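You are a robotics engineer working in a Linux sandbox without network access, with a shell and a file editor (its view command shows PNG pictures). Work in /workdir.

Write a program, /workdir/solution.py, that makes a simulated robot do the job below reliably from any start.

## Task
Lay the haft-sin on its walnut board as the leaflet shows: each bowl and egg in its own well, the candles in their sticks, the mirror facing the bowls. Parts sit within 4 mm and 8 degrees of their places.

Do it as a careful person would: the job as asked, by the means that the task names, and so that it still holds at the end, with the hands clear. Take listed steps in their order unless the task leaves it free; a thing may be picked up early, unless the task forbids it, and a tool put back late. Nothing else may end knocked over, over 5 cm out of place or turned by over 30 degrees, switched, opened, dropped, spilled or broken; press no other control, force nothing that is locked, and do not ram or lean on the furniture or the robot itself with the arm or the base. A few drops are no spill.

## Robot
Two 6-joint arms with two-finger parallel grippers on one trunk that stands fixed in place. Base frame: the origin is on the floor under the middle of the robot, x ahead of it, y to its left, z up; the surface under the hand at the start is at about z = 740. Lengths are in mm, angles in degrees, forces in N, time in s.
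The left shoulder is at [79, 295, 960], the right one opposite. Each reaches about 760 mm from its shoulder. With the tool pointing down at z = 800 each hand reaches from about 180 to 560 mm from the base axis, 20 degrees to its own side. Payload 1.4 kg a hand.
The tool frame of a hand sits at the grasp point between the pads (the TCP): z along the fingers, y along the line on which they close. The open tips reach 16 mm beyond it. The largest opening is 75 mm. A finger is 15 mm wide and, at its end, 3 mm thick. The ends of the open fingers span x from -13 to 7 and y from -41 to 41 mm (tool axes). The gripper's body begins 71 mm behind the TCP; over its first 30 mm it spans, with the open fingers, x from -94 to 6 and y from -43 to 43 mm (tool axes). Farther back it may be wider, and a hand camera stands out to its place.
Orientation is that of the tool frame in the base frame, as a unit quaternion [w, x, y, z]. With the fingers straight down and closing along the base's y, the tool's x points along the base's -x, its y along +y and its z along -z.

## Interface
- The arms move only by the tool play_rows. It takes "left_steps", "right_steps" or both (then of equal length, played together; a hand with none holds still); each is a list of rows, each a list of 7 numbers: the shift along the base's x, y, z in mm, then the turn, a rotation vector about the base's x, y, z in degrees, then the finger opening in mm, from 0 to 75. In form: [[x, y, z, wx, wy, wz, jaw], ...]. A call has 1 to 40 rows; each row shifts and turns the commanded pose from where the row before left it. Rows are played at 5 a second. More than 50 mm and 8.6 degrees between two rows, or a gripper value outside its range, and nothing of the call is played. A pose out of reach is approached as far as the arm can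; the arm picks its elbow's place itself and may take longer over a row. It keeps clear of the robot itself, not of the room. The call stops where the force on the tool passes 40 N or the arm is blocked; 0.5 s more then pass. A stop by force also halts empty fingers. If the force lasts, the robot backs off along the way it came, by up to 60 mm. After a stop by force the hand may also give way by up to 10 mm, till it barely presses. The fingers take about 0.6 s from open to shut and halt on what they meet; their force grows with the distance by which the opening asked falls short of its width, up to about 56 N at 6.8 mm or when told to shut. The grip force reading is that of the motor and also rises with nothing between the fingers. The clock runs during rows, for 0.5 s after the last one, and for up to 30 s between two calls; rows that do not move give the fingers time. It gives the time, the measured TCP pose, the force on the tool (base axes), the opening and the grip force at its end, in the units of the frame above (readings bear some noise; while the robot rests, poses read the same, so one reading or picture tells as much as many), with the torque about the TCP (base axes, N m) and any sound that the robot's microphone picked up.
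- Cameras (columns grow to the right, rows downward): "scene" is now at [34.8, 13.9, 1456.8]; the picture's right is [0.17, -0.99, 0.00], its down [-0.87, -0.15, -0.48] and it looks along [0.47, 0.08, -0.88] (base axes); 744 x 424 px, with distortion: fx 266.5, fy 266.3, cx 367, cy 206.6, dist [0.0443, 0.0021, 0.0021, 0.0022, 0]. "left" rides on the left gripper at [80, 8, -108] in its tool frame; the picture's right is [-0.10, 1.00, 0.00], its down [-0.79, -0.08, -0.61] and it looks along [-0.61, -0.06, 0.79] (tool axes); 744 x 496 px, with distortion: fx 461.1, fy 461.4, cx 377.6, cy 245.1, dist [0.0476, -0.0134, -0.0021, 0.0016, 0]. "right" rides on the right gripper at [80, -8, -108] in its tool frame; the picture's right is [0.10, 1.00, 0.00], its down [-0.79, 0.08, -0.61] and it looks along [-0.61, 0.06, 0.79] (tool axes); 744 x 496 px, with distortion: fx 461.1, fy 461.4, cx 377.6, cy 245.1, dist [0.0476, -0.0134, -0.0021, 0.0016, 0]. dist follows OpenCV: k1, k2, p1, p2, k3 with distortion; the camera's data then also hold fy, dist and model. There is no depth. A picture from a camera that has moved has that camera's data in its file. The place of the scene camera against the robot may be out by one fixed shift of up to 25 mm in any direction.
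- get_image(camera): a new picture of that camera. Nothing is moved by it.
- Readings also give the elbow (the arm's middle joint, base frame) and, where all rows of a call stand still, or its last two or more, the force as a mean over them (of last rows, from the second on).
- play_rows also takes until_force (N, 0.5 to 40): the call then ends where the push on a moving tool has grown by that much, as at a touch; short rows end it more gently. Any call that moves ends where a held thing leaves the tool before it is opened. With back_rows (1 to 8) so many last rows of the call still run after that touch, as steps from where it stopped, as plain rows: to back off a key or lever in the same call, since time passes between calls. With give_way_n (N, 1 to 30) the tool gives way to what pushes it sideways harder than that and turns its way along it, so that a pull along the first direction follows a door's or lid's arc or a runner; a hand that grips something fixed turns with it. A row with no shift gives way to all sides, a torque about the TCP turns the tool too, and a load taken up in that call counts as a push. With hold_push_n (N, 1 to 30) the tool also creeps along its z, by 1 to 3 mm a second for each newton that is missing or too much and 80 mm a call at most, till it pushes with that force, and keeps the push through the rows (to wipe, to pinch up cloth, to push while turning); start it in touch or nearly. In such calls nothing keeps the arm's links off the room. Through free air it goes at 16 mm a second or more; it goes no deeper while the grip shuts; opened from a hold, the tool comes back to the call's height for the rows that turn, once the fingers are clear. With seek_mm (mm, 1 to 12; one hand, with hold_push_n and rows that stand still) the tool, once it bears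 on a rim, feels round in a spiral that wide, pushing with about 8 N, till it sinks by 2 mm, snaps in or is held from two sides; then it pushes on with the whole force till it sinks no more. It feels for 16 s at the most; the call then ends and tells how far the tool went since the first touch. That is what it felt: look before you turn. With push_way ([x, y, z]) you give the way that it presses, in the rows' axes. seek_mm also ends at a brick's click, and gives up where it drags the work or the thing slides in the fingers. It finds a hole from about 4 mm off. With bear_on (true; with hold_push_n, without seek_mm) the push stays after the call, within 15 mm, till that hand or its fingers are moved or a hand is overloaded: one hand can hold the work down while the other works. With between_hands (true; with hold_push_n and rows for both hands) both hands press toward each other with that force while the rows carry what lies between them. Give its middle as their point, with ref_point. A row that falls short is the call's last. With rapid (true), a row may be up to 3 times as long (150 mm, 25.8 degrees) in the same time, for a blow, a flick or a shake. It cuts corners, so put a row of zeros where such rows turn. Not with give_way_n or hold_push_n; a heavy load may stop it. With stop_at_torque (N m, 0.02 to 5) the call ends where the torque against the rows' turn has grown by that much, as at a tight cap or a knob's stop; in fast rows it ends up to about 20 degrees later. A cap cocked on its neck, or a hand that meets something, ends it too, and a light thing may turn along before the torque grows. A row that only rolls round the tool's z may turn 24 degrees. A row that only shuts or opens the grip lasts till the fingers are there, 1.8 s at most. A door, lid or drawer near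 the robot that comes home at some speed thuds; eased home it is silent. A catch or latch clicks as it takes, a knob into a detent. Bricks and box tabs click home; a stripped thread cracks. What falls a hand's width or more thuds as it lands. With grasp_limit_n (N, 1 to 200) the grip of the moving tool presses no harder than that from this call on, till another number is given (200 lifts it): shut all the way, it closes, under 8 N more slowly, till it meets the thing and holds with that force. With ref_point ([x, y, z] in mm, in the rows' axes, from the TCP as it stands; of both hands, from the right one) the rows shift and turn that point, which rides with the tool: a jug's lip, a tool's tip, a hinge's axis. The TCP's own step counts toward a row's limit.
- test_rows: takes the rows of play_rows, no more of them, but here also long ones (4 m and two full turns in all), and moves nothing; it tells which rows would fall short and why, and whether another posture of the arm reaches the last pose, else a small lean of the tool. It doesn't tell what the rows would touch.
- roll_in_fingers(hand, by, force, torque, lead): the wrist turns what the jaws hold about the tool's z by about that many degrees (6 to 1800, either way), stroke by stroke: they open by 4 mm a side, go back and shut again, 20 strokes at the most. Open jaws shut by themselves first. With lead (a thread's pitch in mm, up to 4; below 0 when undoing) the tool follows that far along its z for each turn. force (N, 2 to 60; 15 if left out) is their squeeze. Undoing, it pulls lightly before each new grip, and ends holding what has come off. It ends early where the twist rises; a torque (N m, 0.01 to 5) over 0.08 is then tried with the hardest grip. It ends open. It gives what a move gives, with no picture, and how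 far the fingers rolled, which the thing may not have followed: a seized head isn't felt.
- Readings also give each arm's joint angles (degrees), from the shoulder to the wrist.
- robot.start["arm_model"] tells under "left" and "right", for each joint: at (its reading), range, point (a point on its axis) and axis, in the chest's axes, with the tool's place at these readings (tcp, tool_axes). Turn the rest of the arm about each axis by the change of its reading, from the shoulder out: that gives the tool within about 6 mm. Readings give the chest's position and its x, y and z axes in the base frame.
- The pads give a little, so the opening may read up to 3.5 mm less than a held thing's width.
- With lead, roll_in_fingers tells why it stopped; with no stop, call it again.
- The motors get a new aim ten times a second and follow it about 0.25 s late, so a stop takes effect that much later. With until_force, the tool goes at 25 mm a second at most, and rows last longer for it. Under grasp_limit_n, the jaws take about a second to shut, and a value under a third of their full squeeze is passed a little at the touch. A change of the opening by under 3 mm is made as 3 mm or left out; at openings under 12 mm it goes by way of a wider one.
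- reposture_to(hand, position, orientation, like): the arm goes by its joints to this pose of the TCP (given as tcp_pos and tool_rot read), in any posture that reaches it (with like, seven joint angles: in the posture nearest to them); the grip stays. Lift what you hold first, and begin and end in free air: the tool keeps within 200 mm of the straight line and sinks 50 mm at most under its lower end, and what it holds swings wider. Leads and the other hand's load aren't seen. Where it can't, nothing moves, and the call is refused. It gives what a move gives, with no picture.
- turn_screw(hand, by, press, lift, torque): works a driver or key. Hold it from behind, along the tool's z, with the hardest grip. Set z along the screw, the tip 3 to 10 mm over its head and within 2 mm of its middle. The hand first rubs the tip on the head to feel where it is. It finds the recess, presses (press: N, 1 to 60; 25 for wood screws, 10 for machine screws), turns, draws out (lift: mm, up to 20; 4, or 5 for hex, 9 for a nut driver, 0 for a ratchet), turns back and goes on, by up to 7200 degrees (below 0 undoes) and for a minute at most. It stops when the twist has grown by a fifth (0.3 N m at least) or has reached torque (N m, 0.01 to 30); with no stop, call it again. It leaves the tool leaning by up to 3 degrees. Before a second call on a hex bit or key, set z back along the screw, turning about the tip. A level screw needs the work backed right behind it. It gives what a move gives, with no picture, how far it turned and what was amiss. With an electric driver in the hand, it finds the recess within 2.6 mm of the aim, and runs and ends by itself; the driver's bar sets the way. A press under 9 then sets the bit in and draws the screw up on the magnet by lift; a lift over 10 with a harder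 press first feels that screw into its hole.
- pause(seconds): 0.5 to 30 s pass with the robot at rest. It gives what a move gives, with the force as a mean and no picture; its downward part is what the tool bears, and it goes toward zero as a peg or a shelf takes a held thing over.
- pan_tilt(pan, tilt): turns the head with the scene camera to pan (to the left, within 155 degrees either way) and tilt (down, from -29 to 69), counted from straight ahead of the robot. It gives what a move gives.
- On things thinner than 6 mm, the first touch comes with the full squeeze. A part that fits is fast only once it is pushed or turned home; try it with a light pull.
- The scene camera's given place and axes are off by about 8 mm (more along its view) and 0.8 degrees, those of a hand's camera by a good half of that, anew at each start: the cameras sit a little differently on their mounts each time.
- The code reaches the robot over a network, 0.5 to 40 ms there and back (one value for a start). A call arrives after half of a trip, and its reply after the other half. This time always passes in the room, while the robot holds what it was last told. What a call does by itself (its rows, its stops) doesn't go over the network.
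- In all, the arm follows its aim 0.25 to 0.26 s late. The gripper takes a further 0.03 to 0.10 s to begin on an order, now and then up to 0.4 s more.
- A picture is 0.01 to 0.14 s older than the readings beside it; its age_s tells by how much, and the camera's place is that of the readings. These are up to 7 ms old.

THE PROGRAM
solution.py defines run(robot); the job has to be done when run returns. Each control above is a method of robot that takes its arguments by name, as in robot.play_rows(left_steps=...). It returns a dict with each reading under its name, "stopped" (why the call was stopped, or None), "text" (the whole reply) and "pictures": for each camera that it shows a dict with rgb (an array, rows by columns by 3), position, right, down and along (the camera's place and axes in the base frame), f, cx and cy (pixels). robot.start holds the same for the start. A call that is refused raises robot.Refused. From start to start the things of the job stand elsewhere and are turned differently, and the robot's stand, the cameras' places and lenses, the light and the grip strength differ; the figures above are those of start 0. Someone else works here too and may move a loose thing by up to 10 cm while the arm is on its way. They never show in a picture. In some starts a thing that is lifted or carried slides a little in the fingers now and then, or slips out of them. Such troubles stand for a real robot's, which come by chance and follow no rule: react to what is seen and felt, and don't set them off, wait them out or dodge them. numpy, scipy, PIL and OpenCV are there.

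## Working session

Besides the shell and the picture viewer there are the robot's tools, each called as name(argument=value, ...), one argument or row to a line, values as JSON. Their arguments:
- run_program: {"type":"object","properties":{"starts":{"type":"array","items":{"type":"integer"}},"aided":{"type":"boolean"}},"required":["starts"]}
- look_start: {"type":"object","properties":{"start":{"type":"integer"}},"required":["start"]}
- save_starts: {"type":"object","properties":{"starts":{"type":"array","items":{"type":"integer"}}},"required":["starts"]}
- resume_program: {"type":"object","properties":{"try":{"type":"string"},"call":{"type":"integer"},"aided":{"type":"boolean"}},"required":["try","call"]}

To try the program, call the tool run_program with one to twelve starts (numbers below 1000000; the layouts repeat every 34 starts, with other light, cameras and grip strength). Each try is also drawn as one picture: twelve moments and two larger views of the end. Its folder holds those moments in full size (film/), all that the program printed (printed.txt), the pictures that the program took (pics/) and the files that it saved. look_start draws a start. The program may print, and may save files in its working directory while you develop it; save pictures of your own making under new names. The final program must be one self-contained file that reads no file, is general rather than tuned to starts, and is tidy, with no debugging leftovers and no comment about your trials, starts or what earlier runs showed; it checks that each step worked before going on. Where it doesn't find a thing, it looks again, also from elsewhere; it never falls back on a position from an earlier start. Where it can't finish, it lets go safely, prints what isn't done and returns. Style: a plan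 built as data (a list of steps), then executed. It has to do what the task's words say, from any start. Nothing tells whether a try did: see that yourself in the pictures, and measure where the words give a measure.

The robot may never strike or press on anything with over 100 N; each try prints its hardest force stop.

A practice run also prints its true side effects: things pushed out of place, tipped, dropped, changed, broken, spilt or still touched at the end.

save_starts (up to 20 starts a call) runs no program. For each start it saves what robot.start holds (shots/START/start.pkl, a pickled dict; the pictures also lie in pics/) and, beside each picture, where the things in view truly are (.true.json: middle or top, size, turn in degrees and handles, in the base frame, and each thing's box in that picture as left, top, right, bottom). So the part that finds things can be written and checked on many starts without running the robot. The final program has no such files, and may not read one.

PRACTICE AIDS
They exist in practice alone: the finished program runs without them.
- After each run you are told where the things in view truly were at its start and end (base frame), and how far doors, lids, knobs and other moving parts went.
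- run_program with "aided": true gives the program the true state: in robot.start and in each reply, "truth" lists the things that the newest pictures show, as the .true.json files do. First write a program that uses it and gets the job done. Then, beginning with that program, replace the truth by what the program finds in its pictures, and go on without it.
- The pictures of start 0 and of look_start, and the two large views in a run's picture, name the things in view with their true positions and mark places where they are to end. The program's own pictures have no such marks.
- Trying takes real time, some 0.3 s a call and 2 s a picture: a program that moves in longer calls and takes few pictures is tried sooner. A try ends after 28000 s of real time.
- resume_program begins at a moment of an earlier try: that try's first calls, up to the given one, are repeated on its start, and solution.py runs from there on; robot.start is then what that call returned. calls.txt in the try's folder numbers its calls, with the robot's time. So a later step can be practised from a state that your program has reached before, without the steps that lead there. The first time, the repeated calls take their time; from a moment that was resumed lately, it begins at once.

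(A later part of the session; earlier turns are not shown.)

```bash
cd /workdir && cat src/h_plan.py src/i_job.py
```

```text
# ---------------------------------------------------------------- choosing arms and grips

# A grip: the width between the pads, its height on the part, how far toward the fingertips it lies,
# and the headings that it allows, counted from the part's own (None for a round part).
Grip = namedtuple("Grip", "width height depth headings")
GRIPS = {**{kind: [Grip(54, 28, 6, None)] for kind in BOWLS},
         "pink egg": [Grip(38, 35, 4, None)], "yellow egg": [Grip(38, 35, 4, None)],
         "stick": [Grip(26.6, 57, 4, None)], "candle": [Grip(16, 48, 3, None)],
         "foot": [Grip(49.6, 20.5, 10, (0, 180)), Grip(23.6, 20.5, 10, (90, -90))],
         "mirror": [Grip(57, 58, 2, (0,))]}
PITCHES = np.arange(-10, 66, 5) * DEG
APPROACH = 70.0
Leg = namedtuple("Leg", "cost arm grip pitch pick_heading seat place_heading")


def spare_opening(grip):
    return min(OPEN, grip.width + 20)


def grasp_pose(part_pose, grip, pitch, heading):
    axes = tool_axes(pitch, heading)
    return Pose(part_pose([0, 0, grip.height]) - axes @ [-4.5, 0, grip.depth], axes)


def backed(tool, distance):
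    return tool @ Pose((0, 0, -distance))


def stances(table, arm, part, pose, grip):
    """For each pitch, the cost and heading (from the part's own) of the best way to have the hand round a part at this pose."""
    bearing = arm.bearing(pose.p)
    headings = bearing + np.arange(-100, 101, 10) * DEG if grip.headings is None else \
        bearing + wrap(pose.yaw + np.array(grip.headings) * DEG - bearing)
    others = table.obstacles(part)
    others = others[norm(others - pose.p, axis=1) < 330]
    everything, opening, best = np.r_[others, pose(part.shape.skin)], spare_opening(grip), []
    for pitch in PITCHES:
        tools = [grasp_pose(pose, grip, pitch, heading) for heading in headings]
        p, R = np.array([t.p for t in tools]), np.array([t.R for t in tools])
        room = np.min([arm.room(arm.solve(p + shift, R)) for shift in (0, 30 * UP, -APPROACH * R[..., 2])], axis=0)
        strain = 0.1 * np.maximum(14 - room, 0) ** 2 + ((headings - bearing) / (35 * DEG)) ** 2 \
            + 0.5 * ((pitch - 15 * DEG) / (15 * DEG)) ** 2
        best.append((np.inf, 0.0))
        for k in np.argsort(strain):
            if room[k] < 2 or strain[k] > best[-1][0]:
                continue
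            gap = min(table.clearance(backed(tools[k], s), opening, everything, False) for s in (0, 20, 45, APPROACH))
            if gap > 2:
                gap = min([gap] + [table.clearance(tools[k].raised(s), opening, others) for s in (20, 45, 75)])
            if gap > 2:
                best[-1] = min(best[-1], (strain[k] + 0.4 * max(10 - gap, 0) ** 2, headings[k] - pose.yaw))
    return np.array(best)


def plan_leg(table, arms, part, source, seat, known):
    """The best arm and grip to take a part from a pose to a seat; `known` keeps what has been worked out."""
    def options(arm, pose, grip):
        key = (arm.name, grip, *np.round(np.r_[pose.p, pose.yaw], 2))
        if key not in known:
            known[key] = stances(table, arm, part, pose, grip)
        return known[key]

    legs = [Leg(np.inf, *[None] * 6)]
    for arm in arms:
        if min(arm.side * source.p[1], arm.side * seat.pose.p[1]) > -320:
            for grip in GRIPS[part.kind]:
                picks, places = options(arm, source, grip), options(arm, seat.pose, grip)
                k = (picks[:, 0] + places[:, 0]).argmin()
                legs.append(Leg(picks[k, 0] + places[k, 0], arm, grip, PITCHES[k], picks[k, 1], seat, places[k, 1]))
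    return min(legs, key=lambda leg: leg.cost)


def plan_route(table, arms, part, seat, stopovers):
    """The cost and first leg of the best route to a seat, directly or by way of a stopover."""
    known = {}
    leg = plan_leg(table, arms, part, part.pose, seat, known)
    best = (leg.cost, leg)
    for stopover in stopovers if leg.cost > 14 else ():
        first = plan_leg(table, arms, part, part.pose, stopover, known)
        if first.cost + 12 < best[0]:
            cost = first.cost + 12 + plan_leg(table, arms, part, stopover.pose, seat, known).cost
            best = min(best, (cost, first), key=lambda route: route[0])
    return best


def vantage(table, arm, point, distance, pitch, swing):
    """A free, reachable tool pose that shows a point above the fingertips, about at this distance, pitch and swing."""
    obstacles = table.obstacles(arm.load)
    options = [(far, p, s) for far in (1, 1.12, 0.88, 1.3) for p in range(-20, 41, 5) for s in range(-60, 61, 15)]
    for far, p, s in sorted(options, key=lambda o: (60 * (o[0] - 1)) ** 2 + o[1] ** 2 + (o[2] / 2) ** 2):
        axes = tool_axes((pitch + p) * DEG, arm.bearing(point) + (swing + s) * DEG)
        tool = Pose(point - axes @ (arm.camera_design.p + far * distance * np.array([-0.39, 0, 0.92])), axes)
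        if arm.room(arm.solve(tool.p, axes)) > 6 and table.clearance(tool, OPEN, obstacles) > 28:
            return tool
    raise Trouble("there is no place to look from")


def plan_path(table, arm, goal, opening):
    """Motor angles up, across and down to a tool pose, and the clearance at each."""
    start, obstacles, best = arm.pose(), table.obstacles(arm.load), (-np.inf, None, None)
    if arm.room(arm.solve(goal.p, goal.R)) < 0:
        raise Trouble("a pose is out of reach")
    for level in max(start.p[2], goal.p[2]) + np.arange(0, 220, 20):
        up, down = arm.climb(start, level), arm.climb(goal, level)
        up = [q for q in up if np.isfinite(q).all()] or [arm.q]
        count = int(np.abs(down[-1] - up[-1]).max() / (2 * DEG)) + 2
        path = np.r_[up, np.linspace(up[-1], down[-1], count)[1:-1], down[::-1]]
        gaps, margin = [], np.inf
        for q in path:
            tool = arm.pose(q)
            gaps.append(table.clearance(tool, opening, obstacles))
            if arm.load:
                gaps[-1] = min(gaps[-1], table.load_clearance(arm.load.shape, tool @ arm.hold, obstacles))
            away = [(tool - end) * [1, 1, 1, 100, 100, 100] for end in (start, goal)]
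            if min(norm(step) for step in away) > 8:
                margin = min(margin, gaps[-1] / min(20, 3 + 0.3 * min(norm(np.delete(step, 2)) for step in away)))
                if margin < best[0]:
                    break
        if margin > best[0]:
            best = (margin, path[1:], np.array(gaps[1:]))
        if margin >= 1:
            break
    if best[0] < 0.3:
        raise Trouble("there is no free way")
    return best[1:]


# ---------------------------------------------------------------- looking about

# Views for calibration and search: a point in the board's frame (y toward the arm's side), distance, pitch, swing.
BOARD_VIEWS = [((-40, 0), 430, 0, 0), ((30, -60), 310, 25, -20), ((-60, 90), 280, 0, 25),
               ((-20, 20), 280, 38, 10), ((50, 60), 310, 15, -45), ((-20, 0), 215, 20, 0)]
TRAY_VIEWS = [((-60, 320), 380, 0, 0), ((70, 280), 350, 15, 15), ((70, 380), 350, 15, -20), ((-30, 360), 360, 20, 10)]
SEARCH_VIEWS = [(330, 5, 0), (300, 20, 25), (300, 20, -30), (420, 0, 0), (270, 30, 0)]


class Lookout:
    """Moves the hands about and keeps the picture of the table up to date."""

    def __init__(self, robot):
        self.robot = robot
        self.arms = [Arm(robot, "left"), Arm(robot, "right")]
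        self.table, self.busy = None, None

    def park(self, arm):
        goal = Pose([230, 500 * arm.side, 990], tool_axes(10 * DEG, 45 * DEG * arm.side))
        if self.table:
            self.travel(arm, goal, OPEN)
        else:
            arm.follow(np.linspace(arm.q, arm.solve(goal.p, goal.R), 10)[1:], 45, OPEN)
        self.busy = None

    def travel(self, arm, goal, jaw=None):
        """Go to a tool pose round the obstacles, once the other arm is out of the way."""
        if self.busy not in (arm, None):
            self.park(self.busy)
        self.busy = arm
        path, gaps = plan_path(self.table, arm, goal, max(arm.width, jaw or 0))
        arm.follow(path, np.clip(1.2 * gaps, 10, 45), jaw)

    def look(self, arm, touching=False, afresh=False):
        """A picture from a hand. Where it shows the board, the hand's place is corrected by it."""
        arm.drift = Pose()
        picture = self.robot.get_image(camera=arm.name)["pictures"][arm.name]
        if arm.load:
            arm.load.pose = arm.load_pose()
        (camera, slope), board = arm.camera(arm.q, arm.lean), self.table.pose
        view = View(picture, camera, finger_frames(arm.camera_mount.inv(), arm.width))
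        axes = np.kron(np.eye(2), board.R)
        cov = axes.T @ (slope @ arm.cal_cov @ slope.T + spread(1.5 if touching else 0.45, 0.12)) @ axes
        hidden, prior = view.cover(self.table.things(), 5), board.inv() @ camera
        if afresh or not arm.sightings:
            prior, cov = search_board(view, board.p, 120, hidden)[0].inv() @ camera, spread(25, 5)
        seen = track_board(view, prior, 2 * cov, hidden, afresh or len(arm.sightings) < 6)
        view.predicted = view.pose  # dbg
        if seen and afresh and norm((board @ seen[0]).p - camera.p) > 5:
            self.table.shift(camera @ seen[0].inv())
        elif seen:
            view.pose = board @ seen[0]
            if not touching:
                own_cov = axes @ np.linalg.inv(seen[1] + np.linalg.inv(spread(30, 5))) @ axes.T
                arm.sightings.append((arm.q, arm.lean, view.pose, own_cov))
                calibrate(arm)
            arm.drift = view.pose @ arm.camera(arm.q, arm.lean)[0].inv()
        view.on_board = bool(seen)
        record(self, arm, view, seen)  # dbg
        return view

    def look_at(self, arm, point, distance, pitch, swing, afresh=False):
        self.travel(arm, vantage(self.table, arm, point, distance, pitch, swing * arm.side), None if arm.load else OPEN)
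        return self.look(arm, afresh=afresh)

    def nearer_arm(self, point):
        return self.busy if self.busy and abs(point[1]) < 120 else self.arms[int(point[1] < 0)]

    def prepare(self):
        """Find the board, calibrate both arms on it, and find the parts."""
        for arm in self.arms:
            self.park(arm)
        picture = self.robot.get_image(camera="scene")["pictures"]["scene"]
        view = View(picture, stated_pose(picture))
        record(self, None, view, None)  # dbg
        pose, match = search_board(view, [450, 0], 300, view.cover([], 0))
        print("board", pose.p, pose.yaw / DEG, match)  # dbg
        self.table = Table(pose)
        views = []
        for arm in self.arms:
            for (x, y), *stance in BOARD_VIEWS + TRAY_VIEWS:
                views.append(self.look_at(arm, pose([x, y * arm.side, 0]), *stance))
        survey(self, views)

    def refit(self, view, part, shift, reach):
        """Measure a standing part anew; false if it isn't about where it was."""
        yaw = 0.01 if GRIPS[part.kind][0].headings is None else shift
        pose, share = fit_shape([view], part.shape, part.pose, standing(shift, yaw), self.table.covers(part), reach)
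        note("refit", part.kind, pose - part.pose, share)  # dbg
        if share > 0.42:
            self.table.move(part, pose)
        return share > 0.42

    def search(self, part):
        """Look from ever more sides for a part that isn't where it was thought to be."""
        spot, views = np.r_[part.pose.p[:2], TRAY_Z], []
        arm, part.seat = self.nearer_arm(spot), None
        for stance in SEARCH_VIEWS:
            views.append(self.look_at(arm, spot, *stance))
            if len(views) > 1 and relocate(self, views, part):
                return
        raise Trouble(f"the {part.kind} can't be found")


# ---------------------------------------------------------------- picking and placing

GRIP_FORCE = 35
# Square parts enter by one corner, set back from its walls: how far (mm) along their x and y, and how tilted (degrees).
CORNER_FIRST = {"foot": ((2.5, 2.5), (5, 3)), "mirror": ((0, 2), (0, 4))}
AIM_SHIFTS = [0, 0, 1.5, -1.5, 3, -3]


def corner_first(part, pose):
    """The pose in which a part's lowest corner is at the level of `pose`, and the way it must then slide."""
    (x, y), (tilt_x, tilt_y) = CORNER_FIRST.get(part.kind, ((0, 0), (0, 0)))
    way = turn(UP * wrap(pose.yaw, np.pi)) @ [x, y, 0]
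    tilted = pose.moved(np.r_[-way, turn(UP * wrap(pose.yaw, np.pi)) @ [-tilt_y * DEG, tilt_x * DEG, 0]])
    return tilted.raised(pose.p[2] - tilted(part.shape.points)[:, 2].min()), way


class Job(Lookout):
    def measure_hold(self, arm, view):
        """Find how the part lies in the fingers."""
        part, tool, covers = arm.load, arm.pose(), self.table.covers(arm.load)
        expected, best = tool @ arm.hold, (None, 0.3)
        for shift, angle, reach in ((2, 3, 10), (6, 10, 36)):
            pose, share = fit_shape([view], part.shape, expected, gripped(tool, expected, shift, angle), covers, reach)
            note("hold", part.kind, np.kron(np.eye(2), tool.R.T) @ (pose - expected), share)  # dbg
            best = max(best, (pose, share), key=lambda fit: fit[1])
            if share > 0.55:
                break
        part.pose = best[0] or expected
        arm.hold = tool.inv() @ part.pose

    def sight_seat(self, view, seat):
        """Where a picture shows a seat."""
        base = seat.base
        if base is self.table:
            return seat.pose
        cov = standing(1.2, 1.2 if base.kind in CORNER_FIRST else 0.01, 0.2, 0.8 if view.on_board else 1.5)
        pose, share = fit_shape([view], base.shape, base.pose, cov, self.table.covers(base), 8)
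        note("seat", base.kind, pose - base.pose, share)  # dbg
        return seat.on(pose if share > 0.4 else base.pose)

    def pick(self, part, leg):
        arm, grip = leg.arm, leg.grip
        for _ in range(3):
            planned = grasp_pose(part.pose, grip, leg.pitch, part.pose.yaw + leg.pick_heading)
            self.travel(arm, backed(planned, APPROACH), spare_opening(grip))
            if not self.refit(self.look(arm), part, 6, 30):
                raise Trouble(f"the {part.kind} isn't where it was")
            goal = grasp_pose(part.pose, grip, leg.pitch, part.pose.yaw + leg.pick_heading)
            if norm(goal.p - planned.p) < 10:
                break
        arm.follow(np.r_[arm.line(backed(goal, 35)), arm.line(backed(goal, 5), backed(goal, 35))])
        error = arm.settle(goal, np.diag([1, 1, 1, 30, 30, 40 if grip.headings else 8]), 1.3)
        if error > 5:
            raise Trouble(f"the hand doesn't get to the {part.kind}")
        arm.set_jaw(0, grasp_limit_n=GRIP_FORCE)
        note("grasp", part.kind, arm.pose() - goal, error, arm.width)  # dbg
        if abs(arm.width + 0.5 - grip.width) > 4:
            raise Trouble(f"the grip missed the {part.kind}")
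        arm.load, arm.load_width, arm.hold, part.seat = part, arm.width, arm.pose().inv() @ part.pose, None
        standing_pose = part.pose
        view, tool = self.look(arm, touching=True), arm.pose()
        cov = standing(1.5, 1.5 if grip.headings else 0.01, 0.7, 1.0)
        pose, share = fit_shape([view], part.shape, standing_pose, cov, self.table.covers(part), 8)
        note("gripped", part.kind, np.kron(np.eye(2), tool.R.T) @ (pose - standing_pose), share)  # dbg
        arm.hold = tool.inv() @ (pose if share > 0.4 else standing_pose)
        arm.follow(arm.line(tool.raised(30)), 8)

    def aim(self, arm, seat, spin, shift):
        """Hold the part just over its seat, so that lowering the shoulder alone takes it in. Gives the goal and the entry."""
        part = arm.load
        yaw_weight = 45 if part.kind in CORNER_FIRST else 8
        tolerance = 0.8 if part.kind == "candle" else 1.1 if seat.depth else 3
        for look in range(4):
            view = self.look(arm)
            self.measure_hold(arm, view)
            goal = (self.sight_seat(view, seat) @ spin).moved(shift * unit((seat.pose.p - view.pose.p) * [1, 1, 0]))
            entry = corner_first(part, goal.raised(seat.depth))[0] if seat.depth else goal
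            arc = arm.shoulder_arc(entry.p)[0]
            weights = np.diag([1, 1, 0.3, 30, 30, yaw_weight]) @ (np.eye(6) - np.outer(arc - np.eye(6)[2], np.eye(6)[2]))
            start = entry.moved(5 * arc)
            note("aim", seat.name, part.pose - start, norm(weights @ (start - part.pose)))  # dbg
            if norm(weights @ (start - part.pose)) < tolerance * (1 + 0.2 * look):
                break
            arm.settle(start, weights, 0.7 * tolerance, arm.hold)
        return goal, entry

    def insert(self, arm, seat, goal, entry):
        """Lower the part to the rim, slide its corner home if it has one, and press it down."""
        part, weights = arm.load, np.diag([1, 1, 1, 30, 30, 30])
        for _ in range(10):
            height = arm.load_pose().p[2] - entry.p[2] + 2.5
            if height < 0 or arm.strain() > 7:
                break
            arm.nudge(np.eye(6)[1] * -min(height + 1, 3) * arm.shoulder_arc(entry.p)[1], learn=0)
            note("  lower", "", arm.load_pose() - entry, arm.strain(), *arm.force)  # dbg
        way = corner_first(part, goal)[1]
        for _ in range(4 if way.any() and seat.depth else 0):
            now = arm.load_pose()
            miss = entry.moved(2.2 * way) - now
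            miss[:3] = *np.clip(miss[:2], -2, 2), -2 if arm.strain() < 4 else 0
            arm.nudge(arm.correction(miss, now.p, weights), learn=0)
            note("  slide", "", arm.load_pose() - goal, arm.strain(), *arm.force)  # dbg
        entered = False
        for _ in range(20):
            now = arm.load_pose()
            height = now.p[2] - goal.p[2]
            if not entered and height < seat.depth - 4.5:
                entered, goal = True, goal.moved((now.p - goal.p) * [0.5, 0.5, 0])
            if height < -4 or arm.strain() > (6 if height < 0.5 else 18 if entered and seat.depth > 10 else 10):
                break
            miss = (goal - now) * [0.6, 0.6, 0, 0.6, 0.6, 0.6] - 3 * np.eye(6)[2]
            arm.nudge(arm.correction(miss, now.p, weights), learn=0)
            note("  press", "", arm.load_pose() - goal, arm.strain(), *arm.force)  # dbg

    def place(self, leg):
        """Carry the held part to its seat and let go once it is seen to be in."""
        arm, seat, part = leg.arm, leg.seat, leg.arm.load
        spin = Pose.upright((0, 0, 0), leg.place_heading - leg.pick_heading)
        self.travel(arm, (seat.pose @ spin).raised(seat.depth + 15) @ arm.hold.inv())
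        for shift in AIM_SHIFTS:
            try:
                self.insert(arm, seat, *self.aim(arm, seat, spin, shift))
            except Stopped:
                if not arm.holding():
                    raise
            view = self.look(arm, touching=True)
            self.measure_hold(arm, view)
            height = part.pose.p[2] - self.sight_seat(view, seat).p[2]
            note("pressed", seat.name, part.pose - seat.pose @ spin, height)  # dbg
            if height < 3.3 or not seat.depth:
                arm.set_jaw(arm.load_width + 16)
                part.pose, part.seat, arm.load = seat.pose, seat, None
                arm.follow(arm.line(backed(arm.pose(), APPROACH)))
                return
            arm.follow(arm.line(arm.pose().raised(max(seat.depth - height, 0) + 10)), 4)
        raise Trouble(f"the {part.kind} doesn't go into its place")

    def is_seated(self, view, part):
        turnable = 1.5 if part.kind in CORNER_FIRST else 0.01
        cov = standing(2, turnable, 1.5, 2) if part.seat.depth else standing(3, 2 * turnable, 0.01, 1)
        pose, share = fit_shape([view], part.shape, part.seat.pose, cov, self.table.covers(part), 14)
        miss = pose - part.seat.pose
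        note("seated?", part.kind, miss, share)  # dbg
        return share > 0.4 and (norm(miss[:3]) < 4 and norm(miss[3:]) < 6 * DEG or not part.seat.depth)

    def confirm(self, arm, part):
        """Check that a part stayed in its seat, from where the hand is and if need be from elsewhere."""
        if not self.is_seated(self.look(arm), part) and not any(
                self.is_seated(self.look_at(arm, part.pose([0, 0, 20]), 230, 15, swing), part) for swing in (0, 30)):
            raise Trouble(f"the {part.kind} didn't stay in its place")

    def recover(self, leg, part, home):
        """After a failed leg: put down what is held, get the hand clear and find the part again."""
        arm = leg.arm
        if arm.holding():
            try:
                arm.follow(arm.climb(arm.pose(), arm.pose().p[2] + 20), 6)
                return self.place(leg._replace(seat=home, place_heading=leg.pick_heading))
            except Trouble:
                if arm.holding():
                    self.set_down(arm)
        arm.load = None
        if arm.jaw < 10 < arm.width:
            arm.set_jaw(arm.width + 16)
        arm.follow(arm.climb(arm.pose(), arm.pose().p[2] + 50), 8)
        self.search(part)

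    def set_down(self, arm):
        """Lower what is held till it bears on something."""
        for _ in range(60):
            if arm.strain() > 9 or not arm.holding():
                break
            arm.nudge(arm.correction(-4 * np.eye(6)[2], arm.pose().p, np.diag([1, 1, 1, 30, 30, 30])), learn=0)

    def stopovers(self, part, seat):
        """Places where a part can rest for the other hand, or for another grip."""
        if part.kind == "mirror":
            return []
        if part.kind == "candle":
            taken = [p.seat.base for p in self.table.parts if p.seat] + [seat.base]
            return [Seat("stopover", p, seat.offset, seat.depth) for p in self.table.parts if p.kind == "stick" and p not in taken]
        spots = [Seat("stopover", self.table, Pose((x, y, 0)), 0) for x in (-38, -72) for y in (0, 80, -80)]
        obstacles = self.table.obstacles(part)
        return [s for s in spots if self.table.load_clearance(part.shape, s.pose.raised(10), obstacles) > 8]

    def carry_out(self, step):
        """Bring a part of the step's kind into the step's place, in as many legs and tries as it takes."""
        base = self.table if step.base is None else self.table.part_in(step.base)
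        if base is None:
            raise Trouble(f"the {step.base} isn't in place")
        seat = Seat(step.name, base, Pose(step.offset), step.depth)
        for _ in range(7):
            loose = [p for p in self.table.parts if p.kind == step.kind and (p.seat is None or p.seat.name == "stopover")]
            routes = [(*plan_route(self.table, self.arms, p, seat, self.stopovers(p, seat)), p) for p in loose]
            cost, leg, part = min(routes, key=lambda route: route[0], default=(np.inf, None, None))
            if cost == np.inf:
                raise Trouble(f"no {step.kind} can be reached")
            print("==", seat.name, leg.arm.name, round(leg.pitch / DEG), leg.seat.name, round(cost))  # dbg
            home = self.table.resting_place(part)
            try:
                self.pick(part, leg)
                self.place(leg)
                self.confirm(leg.arm, part)
                if leg.seat is seat:
                    return
            except Trouble as trouble:
                print(f"{step.name}: {trouble}; trying again")
                self.recover(leg, part, home)
        raise Trouble("too many tries have failed")


# ---------------------------------------------------------------- the plan

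# A step: the place's name, the kind of part, what it stands in (None: the board), where, and how deep.
Step = namedtuple("Step", "name kind base offset depth")


def in_well(name, kind=None):
    return Step(name, kind or name, None, (*WELLS[name], -8), 8)


PLAN = [in_well("left stick", "stick"), in_well("right stick", "stick"), Step("foot", "foot", None, (82, 0, -8), 8),
        Step("left candle", "candle", "left stick", (0, 0, 53.5), 14.5),
        Step("right candle", "candle", "right stick", (0, 0, 53.5), 14.5),
        Step("mirror", "mirror", "foot", (0, 0, 7), 16.5),
        in_well("apple"), in_well("sprouts"), in_well("samanu"), in_well("pink egg"), in_well("yellow egg"),
        in_well("garlic"), in_well("sumac"), in_well("coins"), in_well("senjed")]


def run(robot):
    job = Job(robot)
    job.prepare()
    for step in PLAN:
        try:
            job.carry_out(step)
        except Trouble as trouble:
            print(f"Not done: {step.name} ({trouble})")
    job.park(job.busy)
```

```bash
cd /workdir && cat dbg.py build.sh dv.py dt.py plantest.py so.py; ls; ls runs 2>/dev/null | head -50
```

```text
import pickle, traceback, time
np.set_printoptions(precision=1, suppress=True, linewidth=200)
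LOG = []
STATE = {}
OUT = open('log.txt', 'w', buffering=1)
_print = print
def print(*a, **k):
    _print(*a, **k, file=OUT)
KIND = {'garlic bowl': 'garlic', 'sumac bowl': 'sumac', 'coin bowl': 'coins', 'oleaster bowl': 'senjed', 'apple bowl': 'apple', 'sprout bowl': 'sprouts', 'pudding bowl': 'samanu', 'pink painted egg ornament': 'pink egg', 'yellow painted egg ornament': 'yellow egg', 'brass candlestick': 'stick', 'red candle': 'candle', 'brass mirror foot': 'foot', 'arched mirror': 'mirror'}
def note(what, name, d=None, *more):
    print(what, name, *([] if d is None else [d[:3], d[3:] / DEG]), *[round(float(m), 2) if not isinstance(m, str) else m for m in more])
import sys
def record(job, arm, view, seen):
    f = sys._getframe(2); tag = f.f_code.co_name; tag += ' ' + (f.f_locals['part'].kind if 'part' in f.f_locals else '')
    pic = STATE['reply']['pictures'][arm.name if arm else 'scene']
    P = lambda p: (p.p, p.R)
    LOG.append(dict(cam=arm.name if arm else 'scene', tag=tag, pic={k: x for k, x in pic.items() if k != 'rgb'}, p=view.pose.p, R=view.pose.R, fingers=[P(f) for f in view.fingers],
        truth=STATE['reply'].get('truth'), tracked=bool(seen), board=job.table and P(job.table.pose), things=job.table and [(t.kind, *P(t.pose)) for t in job.table.things()],
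        load=arm and arm.load and job.table.things().index(arm.load), tool=arm and P(arm.pose()), q=arm and arm.q, lean=arm and arm.lean, width=arm and arm.width, call=STATE['calls']))
    if arm: note(f'#{len(LOG)-1} c{STATE["calls"]}', tag, *([view.pose - view.predicted, seen[2]] if seen else []))
class Spy:
    def __init__(s, robot): s.r = robot; STATE['calls'] = 0; STATE['play'] = []
    def __getattr__(s, n):
        f = getattr(s.r, n)
        if n in ('start', 'Refused') or not callable(f): return f
        def g(**k):
            STATE['calls'] += 1; r = f(**k)
            if n == 'get_image': STATE['reply'] = r
            else:
                STATE['time'] = r.get('time_s')
                STATE['play'].append((STATE['calls'], n, k, {a: b for a, b in r.items() if a not in ('pictures', 'truth')}))
                if r.get('stopped'): print('STOPPED', STATE['calls'], r['stopped'])
                for key in r:
                    if 'sound' in key and r[key]: print('SOUND', STATE['calls'], r[key])
            return r
        return g
def true_parts(job, entries):
    T = []
    for e in entries[::-1]:
        for t in e['truth']:
            if not any(u['name'] == t['name'] and norm(np.subtract(u['centre'], t['centre'])) < 3 for u in T): T.append(t)
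    B = [t for e in LOG for t in e['truth'] if 'board' in t['name']][-1]
    to = job.table.pose @ Pose.upright(np.array(B['centre']) + [0, 0, 11], (B['yaw'] + 90) * DEG).inv()
    return [(KIND[t['name']], to @ Pose.upright([*t['centre'][:2], t['foot_top_z'][0]], (t['yaw'] + 90) * DEG), t) for t in T if t['name'] in KIND]
if 'survey' not in globals():
    def survey(job, views):
        for k, pose, t in true_parts(job, LOG):
            job.table.parts.append(Part(k, pose))
            if k in ('candle', 'mirror'): job.table.holders.append(Part(k + ' holder', pose))
    def relocate(job, views, part):
        found = [(pose, t) for k, pose, t in true_parts(job, LOG[-2:]) if k == part.kind and not any(p is not part and p.kind == k and norm(p.pose.p - pose.p) < 12 for p in job.table.parts)]
        print('RELOCATE', part.kind, part.pose.p, [t for _, t in found])
        if not found or found[0][1]['tilt'] > 20: return False
        job.table.move(part, found[0][0]); return True
_run = run
def run(robot):
    try: _run(Spy(robot))
    except Exception: print(traceback.format_exc())
    finally:
        pickle.dump(dict(log=LOG, play=STATE['play'], start={k: v for k, v in robot.start.items() if k != 'pictures'} | {'pictures': {c: {a: b for a, b in p.items() if a != 'rgb'} for c, p in robot.start['pictures'].items()}}), open('log.pkl', 'wb')); print('calls', STATE['calls'], 'pics', len(LOG), 'time', STATE.get('time'), 'cpu', round(time.process_time()))
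#!/bin/bash
# usage: build.sh file...   (concatenates the sources into solution.py)
cd /workdir; cat "$@" > solution.py; python3 -m py_compile solution.py && wc -l solution.py
import sys,glob,pickle,json,os
from mont import mont
exec(''.join(open(f).read() for f in sorted(glob.glob('/workdir/src/*.py'))))
np.set_printoptions(precision=2,suppress=True,linewidth=200)
def load(run):
    d=pickle.load(open(f'runs/{run}/log.pkl','rb'))
    fs=[f for f in sorted(glob.glob(f'runs/{run}/pics/*.png'),key=lambda f:int(f.split('/')[-1].split('_')[0])) if '/000_' not in f]
    assert len(fs)==len(d['log']),(len(fs),len(d['log']))
    for e,f in zip(d['log'],fs): e['file']=f
    return d
def view(e): return View(dict(e['pic'],rgb=cv2.imread(e['file'])[:,:,::-1].copy()),Pose(e["p"],e["R"]),[Pose(*f) for f in e.get("fingers",())])
def rect(v,c,half,z0,z1,s=8,side=None,step=10,up=UP):
    c=np.array(c,float)
    if side is None: side=unit(np.cross(c-v.pose.p,UP))
    a,b=np.meshgrid(np.arange(-half*s,half*s)/s,z1-np.arange((z1-z0)*s)/s)
    uv=v.project(c+a[...,None]*side+b[...,None]*up).astype(np.float32)
    im=cv2.remap(v.rgb[:,:,::-1],uv,None,cv2.INTER_CUBIC).copy();o=im.copy()
    for x in range(-half//step*step,half,step): cv2.line(o,((x+half)*s,0),((x+half)*s,9999),(0,255,0));cv2.putText(im,str(x),((x+half)*s,12),0,.45,(0,0,255),1)
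    for z in range(z0//step*step,z1,step): cv2.line(o,(0,(z1-z)*s),(9999,(z1-z)*s),(0,255,0));cv2.putText(im,str(z),(0,(z1-z)*s),0,.45,(0,0,255),1)
    return cv2.addWeighted(im,.65,o,.35,0)
def truth(d,n,k=0):
    t=[t for t in d['truth'] if n in t['name']][k];return np.array([*t['centre'][:2],744.])
def arms(d,s):
    class Rb: start=pickle.load(open(f'shots/{s}/start.pkl','rb'))
    A={h:Arm(Rb,h) for h in('left','right')}
    for h,a in A.items(): a.cal=d['cal'][h];a.camera_design=Pose(*d['design'][h])
    return A
KIND={'garlic bowl':'garlic','sumac bowl':'sumac','coin bowl':'coins','oleaster bowl':'senjed','apple bowl':'apple','sprout bowl':'sprouts','pudding bowl':'samanu','pink painted egg ornament':'pink egg','yellow painted egg ornament':'yellow egg','brass candlestick':'stick','red candle':'candle','brass mirror foot':'foot','arched mirror':'mirror'}
def tpose(t):
    k=KIND[t['name']];return Pose.upright([*t['centre'][:2],t['foot_top_z'][0]],(t['yaw']+90)*DEG if k in('foot','mirror') else 0)
def things(e): return [Part(k,Pose(p,R)) for k,p,R in e['things'] or ()]
def dots(im,uv,col,r=1.):
    for u in uv:
        if np.abs(u).max()<5000: cv2.circle(im,(int(u[0]*16),int(u[1]*16)),int(16*r),col,-1,cv2.LINE_AA,4)
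def crop(v,shape,pose,others=(),S=460,col=(0,255,0),pad=8):
    _,uv,n=outline(v,shape,pose,others);al=v.project(pose(shape.points));c=(al.min(0)+al.max(0))/2;h=(al.max(0)-al.min(0)).max()/2+pad;k=S/2/h
    im=cv2.warpAffine(v.rgb[:,:,::-1],np.array([[k,0,S/2-c[0]*k],[0,k,S/2-c[1]*k]]),(S,S),flags=cv2.INTER_CUBIC).copy()
    dots(im,(uv-c)*k+S/2,col);return im
def over(e,k=1.25,rows=400,T=None,flip=False):
    v=view(e);im=cv2.resize(v.rgb[:rows,:,::-1],None,fx=k,fy=k,interpolation=cv2.INTER_CUBIC).copy();T=T or things(e);o=(k-1)/2
    if e['board']:
        uv=v.project(Pose(*e['board'])(MARKS[0]));dots(im,uv[v.at(v.cover(T,0),uv)==0]*k+o,(255,255,0),.8)
    for t in T: dots(im,outline(v,t.shape,t.pose,[u for u in T if u is not t])[1]*k+o,(0,255,0),.7)
    return im
def show(run,idx,cols=2,k=1.25,rows=400):
    L=load(run)['log'];mont([over(L[i],k,rows) for i in idx],'v/m.png',cols,1,[f"{i} {L[i]['tag']}" for i in idx])
def truths(L):
    T=[]
    for e in L[::-1]:
        for t in e['truth']:
            if not any(u['name']==t['name'] and norm(np.subtract(u['centre'],t['centre']))<3 for u in T): T.append(t)
    B=[t for t in T if 'board' in t['name']][-1];b=Pose(*L[-1]['board'])
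    to=b@Pose.upright(np.array(B['centre'])+[0,0,11],(B['yaw']+90)*DEG).inv()
    return b,[Part(KIND[t['name']],to@tpose(t)) for t in T if t['name'] in KIND]
import dv
from dv import *
import time
N=[]
dv.note=lambda *a:N.append(a)
runs=sorted(r.split('/')[1] for r in glob.glob('runs/'+sys.argv[1]))
for r in runs:
    L=load(r)['log'];b,T=truths(L[:21]);tb=Table(b);V=[view(e) for e in L[1:21]];t0=time.time();N.clear()
    F=detect(tb,V,[s.kind for s in PLAN],b.p,(300,600),[])
    o=[]
    for t in T:
        c=[f for f in F if f.kind==t.kind and norm(f.pose.p-t.pose.p)<10]
        o.append(f"{t.kind[:3]} "+('MISSING' if not c else f"{norm((c[0].pose.p-t.pose.p)[:2]):.0f}/{c[0].pose.p[2]-744:.0f}/{c[0].merit:.2f}"+(f"/{wrap(c[0].pose.yaw-t.pose.yaw,np.pi)/DEG:.0f}" if t.kind in('foot','mirror') else '')))
    false=[(n[1],round(n[3],2),round(n[4],2)) for n in N if not any((t.kind==n[1] or t.kind in BOWLS and n[1]=='bowl') and norm(t.pose.p-b.p-n[2][:3])<10 for t in T)]
    print(r[4:],f'{time.time()-t0:.0f}s',*o,[(a,float(x),float(y)) for a,x,y in sorted(false,key=lambda f:-f[2])[:3]],flush=True)
from dv import *
import time
def world(s):
    class Rb: start=pickle.load(open(f'shots/{s}/start.pkl','rb'))
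    T=[]
    for c in('scene','left','right'):
        j=json.load(open(f'shots/{s}/pics/000_{c}.true.json'));j=j if isinstance(j,list) else j['things']
        for t in j:
            if not any(u['name']==t['name'] and u['centre']==t['centre'] for u in T): T.append(t)
    B=[t for t in T if 'board' in t['name']][0];tb=Table(Pose.upright(np.array(B['centre'])+[0,0,11],(B['yaw']+90)*DEG))
    for t in T:
        if t['name'] in KIND:
            k=KIND[t['name']];tb.parts.append(Part(k,tpose(t)))
            if k in('candle','mirror'): tb.holders.append(Part(k+' holder',tpose(t)))
    return tb,[Arm(Rb,h) for h in('left','right')]
for s in range(int(sys.argv[1]),34,2):
    tb,A=world(s);t0=time.time();P={};o=[]
    for n,k in [('left stick','stick'),('right stick','stick'),('foot','foot'),('lc','candle'),('rc','candle'),('mirror','mirror')]+[(k,k) for k in('apple','sprouts','samanu','pink egg','yellow egg','garlic','sumac','coins','senjed')]:
        if n in WELLS: seat=Seat(n,tb,Pose((*WELLS[n],-8)),8)
        elif n=='foot': seat=Seat(n,tb,Pose((81.5,0,-8)),8)
        elif k=='candle': seat=Seat(n,P['left stick' if n=='lc' else 'right stick'],Pose((0,0,50)),18)
        else: seat=Seat(n,P['foot'],Pose((0,0,7)),17)
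        c=[p for p in tb.parts if p.kind==k and not p.seat]
        if not c: continue
        def stops(p):
            if k=='mirror': return []
            if k=='candle': return [Seat('via',P['right stick'],Pose((0,0,50)),18)] if n=='lc' else []
            S=[Seat('via',tb,Pose((x,y,0)),0) for x,y in((-38,0),(-38,80),(-38,-80),(-72,0),(-72,80),(-72,-80))]
            return [q for q in S if tb.load_clearance(p.shape,q.pose.raised(10),tb.obstacles(p))>8]
        (cost,leg),p=min(((plan_route(tb,A,p,seat,stops(p)),p) for p in c),key=lambda r:r[0][0])
        txt=lambda l:f"{l.arm.name[0]}{l.pitch/DEG:.0f}" if l.arm else 'NONE'
        t=txt(leg)
        if leg.arm and leg.seat is not seat:
            p.pose=leg.seat.pose;t+='>'+txt(plan_route(tb,A,p,seat,[])[1])
        p.pose=seat.pose;p.seat=seat;P[n]=p;o.append(f"{n[:3]}:{t}"+(f"({cost:.0f})" if cost>22 else ''))
    print(s,*o,f'{time.time()-t0:.0f}s',flush=True)
from dv import *
what=sys.argv[1]
if what=='bowl':
    P=dict(r0=16.5,z0=10,r1=26.5,z1=19,z2=34,ri=24.4,zi=34);kinds=['sumac','samanu','coins','garlic','senjed','apple']
    def mk(p,k): return Shape([lathe(None,(p['r0'],0),(p['r0'],p['z0'])),lathe(None,(p['r0'],p['z0']),(p['r1'],p['z1']),(27,p['z2'])),SHAPES[k].pieces[2]],[(ring(p['ri'],p['z2']),UP)])
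    del P['zi']
else:
    P=dict(r0=12.5,z0=8,z1=13,R=19,k=0.1,zc=37.5,h=25.5);kinds=['pink egg','yellow egg']
    def mk(p,k): return Shape([lathe(None,(p['r0'],0),(p['r0'],p['z0']),(5,p['z1'])),lathe(None,*[(p['R']*np.sin(a)*(1+p['k']*np.cos(a)),p['zc']-p['h']*np.cos(a)) for a in np.linspace(.15,3,14)])])
D=[]
for run in('016_start5','016_start33','016_start0'):
    L=load(run)['log']
    for i,e in enumerate(L):
        k=e['tag'].split(' ',1)[1]
        if k in kinds and e['tag'].startswith('confirm') and e['tracked'] or k in kinds and what!='bowl' and e['tag'].startswith('place') and e['tracked']:
            v=view(e);T=things(e);m=[t for t in T if t.kind==k][0];o=[t for t in T if t is not m]
            if m.pose.p[2]>760: continue
            st=Pose(*e['board'])@Pose((*WELLS[k],-8))
            D.append([v,o,st,k,f'{run[9:]} {i}'])
D=D[:16];print(len(D))
def score(P,out=False):
    tot=[];S={k:mk(P,k) for k in kinds};ims=[]
    for v,o,st,k,lab in D:
        pose,sh0=fit_shape([v],S[k],st,standing(1.5,.01,.3,.25),o,6)
        pts,uv,n=outline(v,S[k],pose,o);sh,s=snap(v,uv,n,2);tot.append(np.mean((s>4)*np.exp(-sh**2/2/0.8**2)))
        if out: print(lab,k,(pose-st)[:3],round(sh0,2),(fit_shape([v],S[k],pose,standing(3,.01,1,3),o,0)[0]-st)[:3]);ims.append(crop(v,S[k],pose,o,S=400))
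    if out: mont(ims[:10],f'v/{what}.png',5)
    return np.mean(tot)
b=score(P);print(b)
for step in(.8,.4,.2):
    for k in P:
        for sg in(1,-1):
            ok=False
            while True:
                Q=dict(P);Q[k]+=sg*step*(.04 if k=='k' else 1 if k[0] in 'zh' else .5);s=score(Q)
                if s>b+3e-4: b,P,ok=s,Q,True
                else: break
            if ok: break
    print(round(b,3),{k:round(x,2) for k,x in P.items()},flush=True)
score(P,True)
__pycache__
am.py
am2.py
ba.py
base.txt
bt.py
build.sh
cal.pkl
cal2.pkl
core.py
dbg.py
dev.py
dt.py
dv.py
exp1.py
exp2.py
exp_common.py
fr.py
kin.py
mont.py
pics
plantest.py
runs
shots
so.py
solution.py
src
start0
survey.py
sv.py
t.py
trk.pkl
v
002_start1
004_start0
005_start1
006_start0
006_start33
006_start8
007_start33
008_start0
008_start2
008_start33
009_start0
010_start0
011_start0
012_start0
013_start0
014_start33
015_start0
016_start0
016_start33
016_start5
017_start35
017_start36
017_start37
017_start38
017_start40
017_start41
017_start42
017_start43
017_start44
017_start45
017_start46
017_start47
```

View /workdir/start0/pics/000_scene.png

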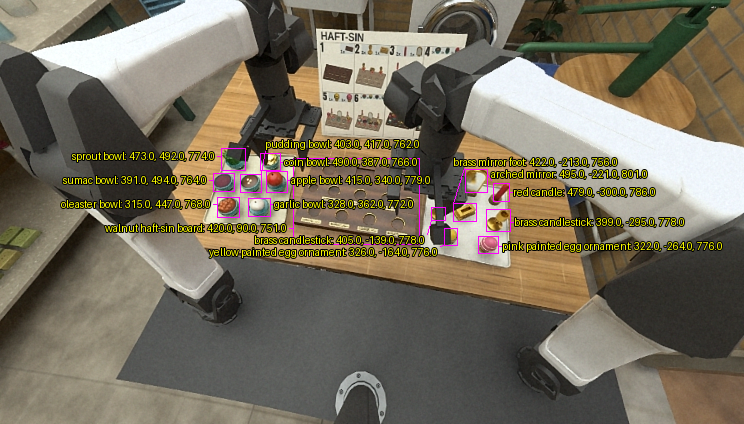

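```bash
cd /workdir && for r in 016_start33 016_start0; do echo == $r; awk '/== left candle/,/== mirror/' runs/$r/log.txt | grep -v "^hold\|^seat " | head -70; done
```

```text
== 016_start33
== left candle right 30 left candle 1
#41 c173 pick candle [0.1 0.3 0.6] [ 0.1 -0.1  0. ] 51.0
refit candle [ 1.3 -0.  -0. ] [ 0.  0. -0.] 0.99
grasp candle [0.3 0.4 1.4] [ 0.  -0.4 -0. ] 0.85 14.8
#42 c178 pick candle [-0.4  0.3 -1.1] [-0.   0.1  0. ] 39.0
gripped candle [-0.1 -0.6  0.2] [-0.2  0.   0.1] 0.86
#43 c181 aim candle
aim left candle [-0.1 -1.7 15.2] [ 1.4 -0.8 -0.2] 7.18
#44 c187 aim candle
aim left candle [-0.6 -0.1  0.4] [ 0.5 -0.6  0.2] 0.83
  lower  [1.3 1.9 5.6] [ 1.1 -1.2  0.1] 0.0 -2.1 -1.1 0.4
  lower  [3.8 4.2 7. ] [ 1.4 -1.6  0.2] 0.0 -0.8 -1.0 -0.3
  lower  [3.8 4.3 6.8] [ 1.4 -1.5  0.1] 0.99 -0.7 -0.2 0.2
  lower  [3.4 4.2 6.3] [ 1.4 -1.5  0.1] 4.47 -2.7 -4.2 0.1
  lower  [2.7 3.5 2.4] [ 1.1 -1.2  0.1] 4.12 -3.8 -3.3 0.2
  lower  [ 1.9  2.5 -2.5] [ 0.8 -0.9  0.2] 2.12 -4.6 -3.9 -0.5
  press  [0.9 1.4 9.9] [ 0.5 -0.5  0.1] 2.46 -2.5 -1.8 1.0
  press  [0.9 1.1 9.7] [ 0.5 -0.6  0.1] 5.73 0.1 0.0 1.3
  press  [1.6 1.9 7.2] [ 0.7 -0.7  0.1] 5.52 -2.0 -2.1 3.4
  press  [1.3 1.6 6.3] [ 0.7 -0.7  0.1] 8.04 -6.0 -5.6 1.0
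  press  [1.5 1.9 6.2] [ 0.6 -0.7  0.1] 10.59 0.2 0.3 3.0
  press  [1.2 1.7 5.2] [ 0.6 -0.6  0.1] 12.37 -3.3 -3.1 4.0
  press  [1.8 2.3 4. ] [ 0.7 -0.7  0.1] 13.88 0.9 -0.2 5.6
  press  [1.1 1.7 2.9] [ 0.6 -0.6  0.1] 15.9 -3.5 -4.5 3.7
  press  [1.2 1.9 1.8] [ 0.5 -0.6  0.1] 18.12 -1.3 -1.3 4.6
#45 c203 place candle [-0.1 -1.1  2.2] [-0.  -0.1  0. ] 26.0
pressed left candle [2.3 2.6 5.1] [ 0.6 -0.7  0.1] 4.37
#46 c205 aim candle [-0.3 -0.6 -0.4] [-0.2  0.1  0. ] 21.0
aim left candle [-3.6 -2.6  2.1] [-0.8  0.6  0.1] 5.09
#47 c216 aim candle
aim left candle [0.  0.9 2.4] [-0.4  0.5  0. ] 1.07
#48 c227 aim candle [-0.8 -0.7 -0.6] [-0.3  0.2  0.1] 21.0
aim left candle [-2.1 -1.6 -2.1] [-1.2  1.1  0.1] 2.24
#49 c236 aim candle
aim left candle [0.3 0.7 0.5] [-0.7  0.7 -0. ] 0.88
  lower  [2.3 2.3 2.4] [-0.2  0.2 -0. ] -1.82 -0.2 -1.3 -1.5
  lower  [2.1 2.5 2.3] [-0.2  0.2 -0. ] 0.21 0.1 -2.0 -1.4
  lower  [1.7 1.9 1.2] [-0.3  0.3 -0. ] 2.73 -3.4 -3.8 -3.1
  lower  [ 0.1  0.4 -2.2] [-0.6  0.7 -0. ] 2.7 -4.6 -3.9 -1.4
  lower  [-0.7 -0.3 -7.3] [-0.9  1.  -0. ] 0.3 -4.5 -4.3 -1.7
  press  [0.7 0.8 5.1] [-0.8  0.9 -0. ] 3.46 1.6 1.4 1.1
  press  [2.2 2.3 4.9] [-0.6  0.7 -0. ] 6.16 2.5 1.5 4.0
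  press  [3.3 3.3 4.3] [-0.3  0.4 -0. ] 8.9 -0.8 0.2 3.5
  press  [3.2 3.2 4.1] [-0.4  0.4 -0. ] 12.27 0.1 0.1 3.6
  press  [2.1 2.4 3.4] [-0.5  0.6  0. ] 14.53 -1.8 -1.4 3.0
  press  [2.2 2.4 3.1] [-0.6  0.7 -0. ] 17.45 1.2 1.0 4.6
  press  [0.6 1.  0.3] [-0.8  1.   0. ] 17.7 -1.3 -0.9 4.0
#50 c249 place candle [-0.6 -0.8  1.5] [-0. -0.  0.] 31.0
pressed left candle [0.1 0.5 1.8] [-0.5  0.6  0. ] 1.67
#51 c253 confirm candle
seated? candle [0.7 1.3 1.7] [-0.6  0.7 -0. ] 1.0
== right candle right 20 right candle 0
#52 c255 pick candle
refit candle [ 0.9  1.6 -0.1] [ 0. -0.  0.] 0.98
grasp candle [-0.3  0.8 -0.9] [ 0.3 -0.3 -0. ] 1.04 15.2
#53 c262 pick candle
gripped candle [-1.7 -0.8 -0.9] [ 0.3  0.3 -0.1] 0.8
#54 c265 aim candle [ 0.1 -0.2  1.4] [ 0.2 -0.2  0. ] 114.0
aim right candle [ 3.4  4.3 13.2] [ 1.6 -1.6  0.3] 4.81
#55 c268 aim candle [ 0.2 -0.3  0.2] [ 0.1 -0.1 -0. ] 122.0
aim right candle [-0.  -0.6 -1. ] [ 0.2 -0.5  0.6] 0.69
  lower  [ 0.1 -0.2 -1.1] [ 0.2 -0.6  0.7] 1.31 -1.1 -1.4 1.2
  lower  [-0.  -0.4 -1.6] [ 0.2 -0.5  0.7] 3.29 -2.4 -0.4 1.9
  lower  [-0.  -0.3 -2. ] [ 0.2 -0.5  0.7] 4.86 -1.6 -0.4 2.6
  lower  [-0.  -0.2 -2.1] [ 0.2 -0.5  0.6] 6.31 -2.4 -0.1 1.8
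  lower  [ 0.5 -0.  -3.1] [ 0.2 -0.5  0.6] 6.63 -0.9 -0.6 1.7
  press  [1.5 0.6 9.1] [ 0.3 -0.5  0.5] 6.58 -1.7 -1.0 3.5
  press  [0.8 0.3 8.4] [ 0.3 -0.5  0.1] 8.97 -0.6 -0.7 4.3
  press  [1.2 0.5 7.1] [ 0.3 -0.5  0. ] 10.77 -0.4 -1.8 4.1
  press  [1.  0.4 5.6] [ 0.3 -0.4  0. ] 12.18 -1.0 -0.7 5.2
== 016_start0
== left candle left 35 left candle 2
#41 c189 pick candle
refit candle [-2.6  2.2 -0.3] [-0. -0. -0.] 0.95
grasp candle [ 1.1 -1.3  1.6] [-0.5 -0.5 -0.1] 1.66 15.0
#42 c198 pick candle
gripped candle [-0.7  0.4  0.8] [-0.1  0.1  0.1] 0.8
#43 c201 aim candle [-0.3 -0.2 -0. ] [-0.   0.  -0.1] 41.0
aim left candle [ 2.5 -3.5  8.2] [-0.1 -1.5 -0.6] 3.78
#44 c204 aim candle [ 0.4 -0.2  0.5] [-0.1 -0.2  0. ] 32.0
aim left candle [0.6 0.6 0.8] [-0.1 -0.9  0.2] 0.84
  lower  [1.7 0.2 3. ] [-0.3 -1.2  0.3] 0.0 -0.5 -0.4 1.4
  lower  [ 0.6  0.4 -0.5] [-0.2 -0.8  0.3] 0.0 -0.1 0.2 2.2
  lower  [ 0.5  0.5 -1.7] [-0.1 -0.7  0.3] 0.69 -2.1 -0.1 1.8
  lower  [ 1.3  0.7 -3.2] [-0.2 -0.7  0.3] 0.39 -3.7 0.0 2.5
  press  [ 2.3 -0.2  9.3] [-0.3 -0.7  0.2] 0.31 -2.5 -0.6 2.9
  press  [ 1.5 -0.   9.4] [-0.3 -0.8  0.2] 3.61 -0.9 -1.0 4.2
  press  [1.5 0.1 8.4] [-0.2 -0.7  0. ] 5.63 -0.5 -0.8 4.4
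  press  [ 3.7 -0.3  7.9] [-0.2 -1.1 -0. ] 7.44 -0.8 -0.2 5.0
  press  [ 2.6 -0.4  6.2] [-0.2 -0.9 -0. ] 8.41 0.3 0.7 4.7
  press  [ 3.6 -0.7  4.9] [-0.3 -1.  -0. ] 9.53 -1.4 1.5 6.4
  press  [ 2.1 -0.3  1.1] [-0.1 -0.5 -0. ] 8.46 -2.0 0.2 4.4
  press  [ 1.9 -0.5 -0.5] [-0.1 -0.5 -0.1] 9.6 -0.4 1.0 5.3
#45 c217 place candle [ 0.5 -0.6  1.3] [ 0. -0. -0.] 35.0
pressed left candle [2.2 0.2 0.8] [-0.  -0.6 -0.1] 0.25
#46 c221 confirm candle [ 0.  -0.1  0.1] [-0. -0. -0.] 49.0
seated? candle [1.5 0.6 0.8] [ 0.3  0.8 -0. ] 0.98
== right candle right 20 right candle 0
#47 c224 pick candle
refit candle [-1.1 -2.1 -0.1] [-0. -0.  0.] 0.96
grasp candle [1.  1.  0.4] [ 0.  -0.7  0.2] 1.01 15.0
#48 c230 pick candle
gripped candle [-1.2  1.3 -0.6] [-0.3  0.2  0.1] 0.86
#49 c233 aim candle [-0.3  0.9  0.4] [0.2 0.  0.3] 162.0
aim right candle [ 2.   8.3 28.5] [ 1.8 -2.6  0.6] 10.59
#50 c242 aim candle [-0.  -0.4 -0.1] [ 0.  -0.  -0.1] 178.0
aim right candle [-0.3 -3.  -1.8] [-0.4  0.2 -0.3] 2.84
#51 c249 aim candle [ 0.4 -0.4  0.2] [ 0.2 -0.2 -0. ] 174.0
aim right candle [1.2 1.1 1.5] [0.1 0.1 0.1] 1.28
#52 c252 aim candle [ 0.2 -0.5 -0. ] [ 0.1 -0.1  0. ] 178.0
aim right candle [ 0.   0.3 -0.1] [-0.1  0.4  0.2] 0.38
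  lower  [0.4 0.4 1.1] [-0.1  0.3  0.2] 0.65 -1.8 -1.9 0.7
  lower  [-0.1  0.1 -1.3] [-0.2  0.5  0.2] 0.83 -1.9 -2.0 1.1
  lower  [-0.2 -0.1 -2.2] [-0.3  0.6  0.2] 2.11 -1.8 -1.2 0.6
  lower  [-0.1 -0.2 -2.2] [-0.3  0.6  0.1] 3.34 -1.4 0.2 1.7
  lower  [-0.1 -0.2 -2.3] [-0.3  0.6  0.1] 4.47 -0.8 -0.7 1.1
  lower  [-0.1 -0.2 -2.4] [-0.3  0.6  0.1] 5.51 -0.8 -1.1 1.2
  lower  [ 0.  -0.2 -2.6] [-0.3  0.6  0.1] 6.45 -0.5 -0.2 1.5
  press  [ 0.6  0.2 10.6] [-0.2  0.6  0.1] 7.7 -0.9 -0.7 1.5
  press  [ 1.3  0.3 10. ] [-0.2  0.4  0. ] 10.12 -0.3 0.7 3.9
#53 c262 place candle [ 0.1 -0.3  0.3] [ 0.1 -0.   0.2] 189.0
pressed right candle [ 0.7 -0.2 10.4] [-0.2  0.4  0.2] 10.25
#54 c264 aim candle [ 0.  -0.2 -0.4] [-0.   0.   0.1] 186.0
aim right candle [-2.2 -2.2  3.6] [-0.8  1.4  0.2] 4.45
#55 c272 aim candle [-0.2 -0.7 -0.4] [-0.1  0.1  0.1] 182.0
aim right candle [-0.6 -1.  -1.2] [-0.7  1.1  0.2] 1.17
#56 c279 aim candle [-0.  -0.5 -0.4] [-0.1  0.1 -0. ] 177.0
aim right candle [-0.2 -0.5 -0.9] [-0.6  1.1 -0. ] 0.75
  lower  [1.3 0.4 3.2] [-0.3  0.6  0.1] 0.0 -4.5 -2.6 -1.7
  lower  [1.6 0.5 2.7] [-0.4  0.6  0.1] 0.0 -7.4 -3.5 -0.2
  lower  [1.5 0.4 2.5] [-0.4  0.6 -0. ] 2.47 -5.0 -3.3 0.5
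  lower  [1.6 0.3 2.4] [-0.4  0.6 -0. ] 5.78 -0.6 -1.0 2.3
  lower  [1.5 0.2 2.3] [-0.4  0.6 -0. ] 8.64 0.6 0.4 3.3
  press  [-0.8 -1.1 14. ] [-0.6  1.1 -0. ] 10.54 -1.2 -1.3 4.1
#57 c286 place candle [ 0.4 -0.4  0.3] [ 0.1 -0.1  0. ] 187.0
pressed right candle [-0.4 -0.7 15.2] [-0.7  1.1  0. ] 14.28
#58 c288 aim candle [-0.2 -0.2 -0.3] [-0.   0.1 -0. ] 204.0
aim right candle [-7.5 -5.4 -5. ] [-1.6  2.6 -0. ] 8.1
#59 c294 aim candle [ 0.3 -0.4 -0.5] [-0.1 -0.   0. ] 171.0
aim right candle [ 1.4  0.1 -0.8] [-0.3  0.4  0.3] 1.63
#60 c302 aim candle [-0.1 -0.3 -0.5] [-0.   0.1 -0.1] 175.0
```

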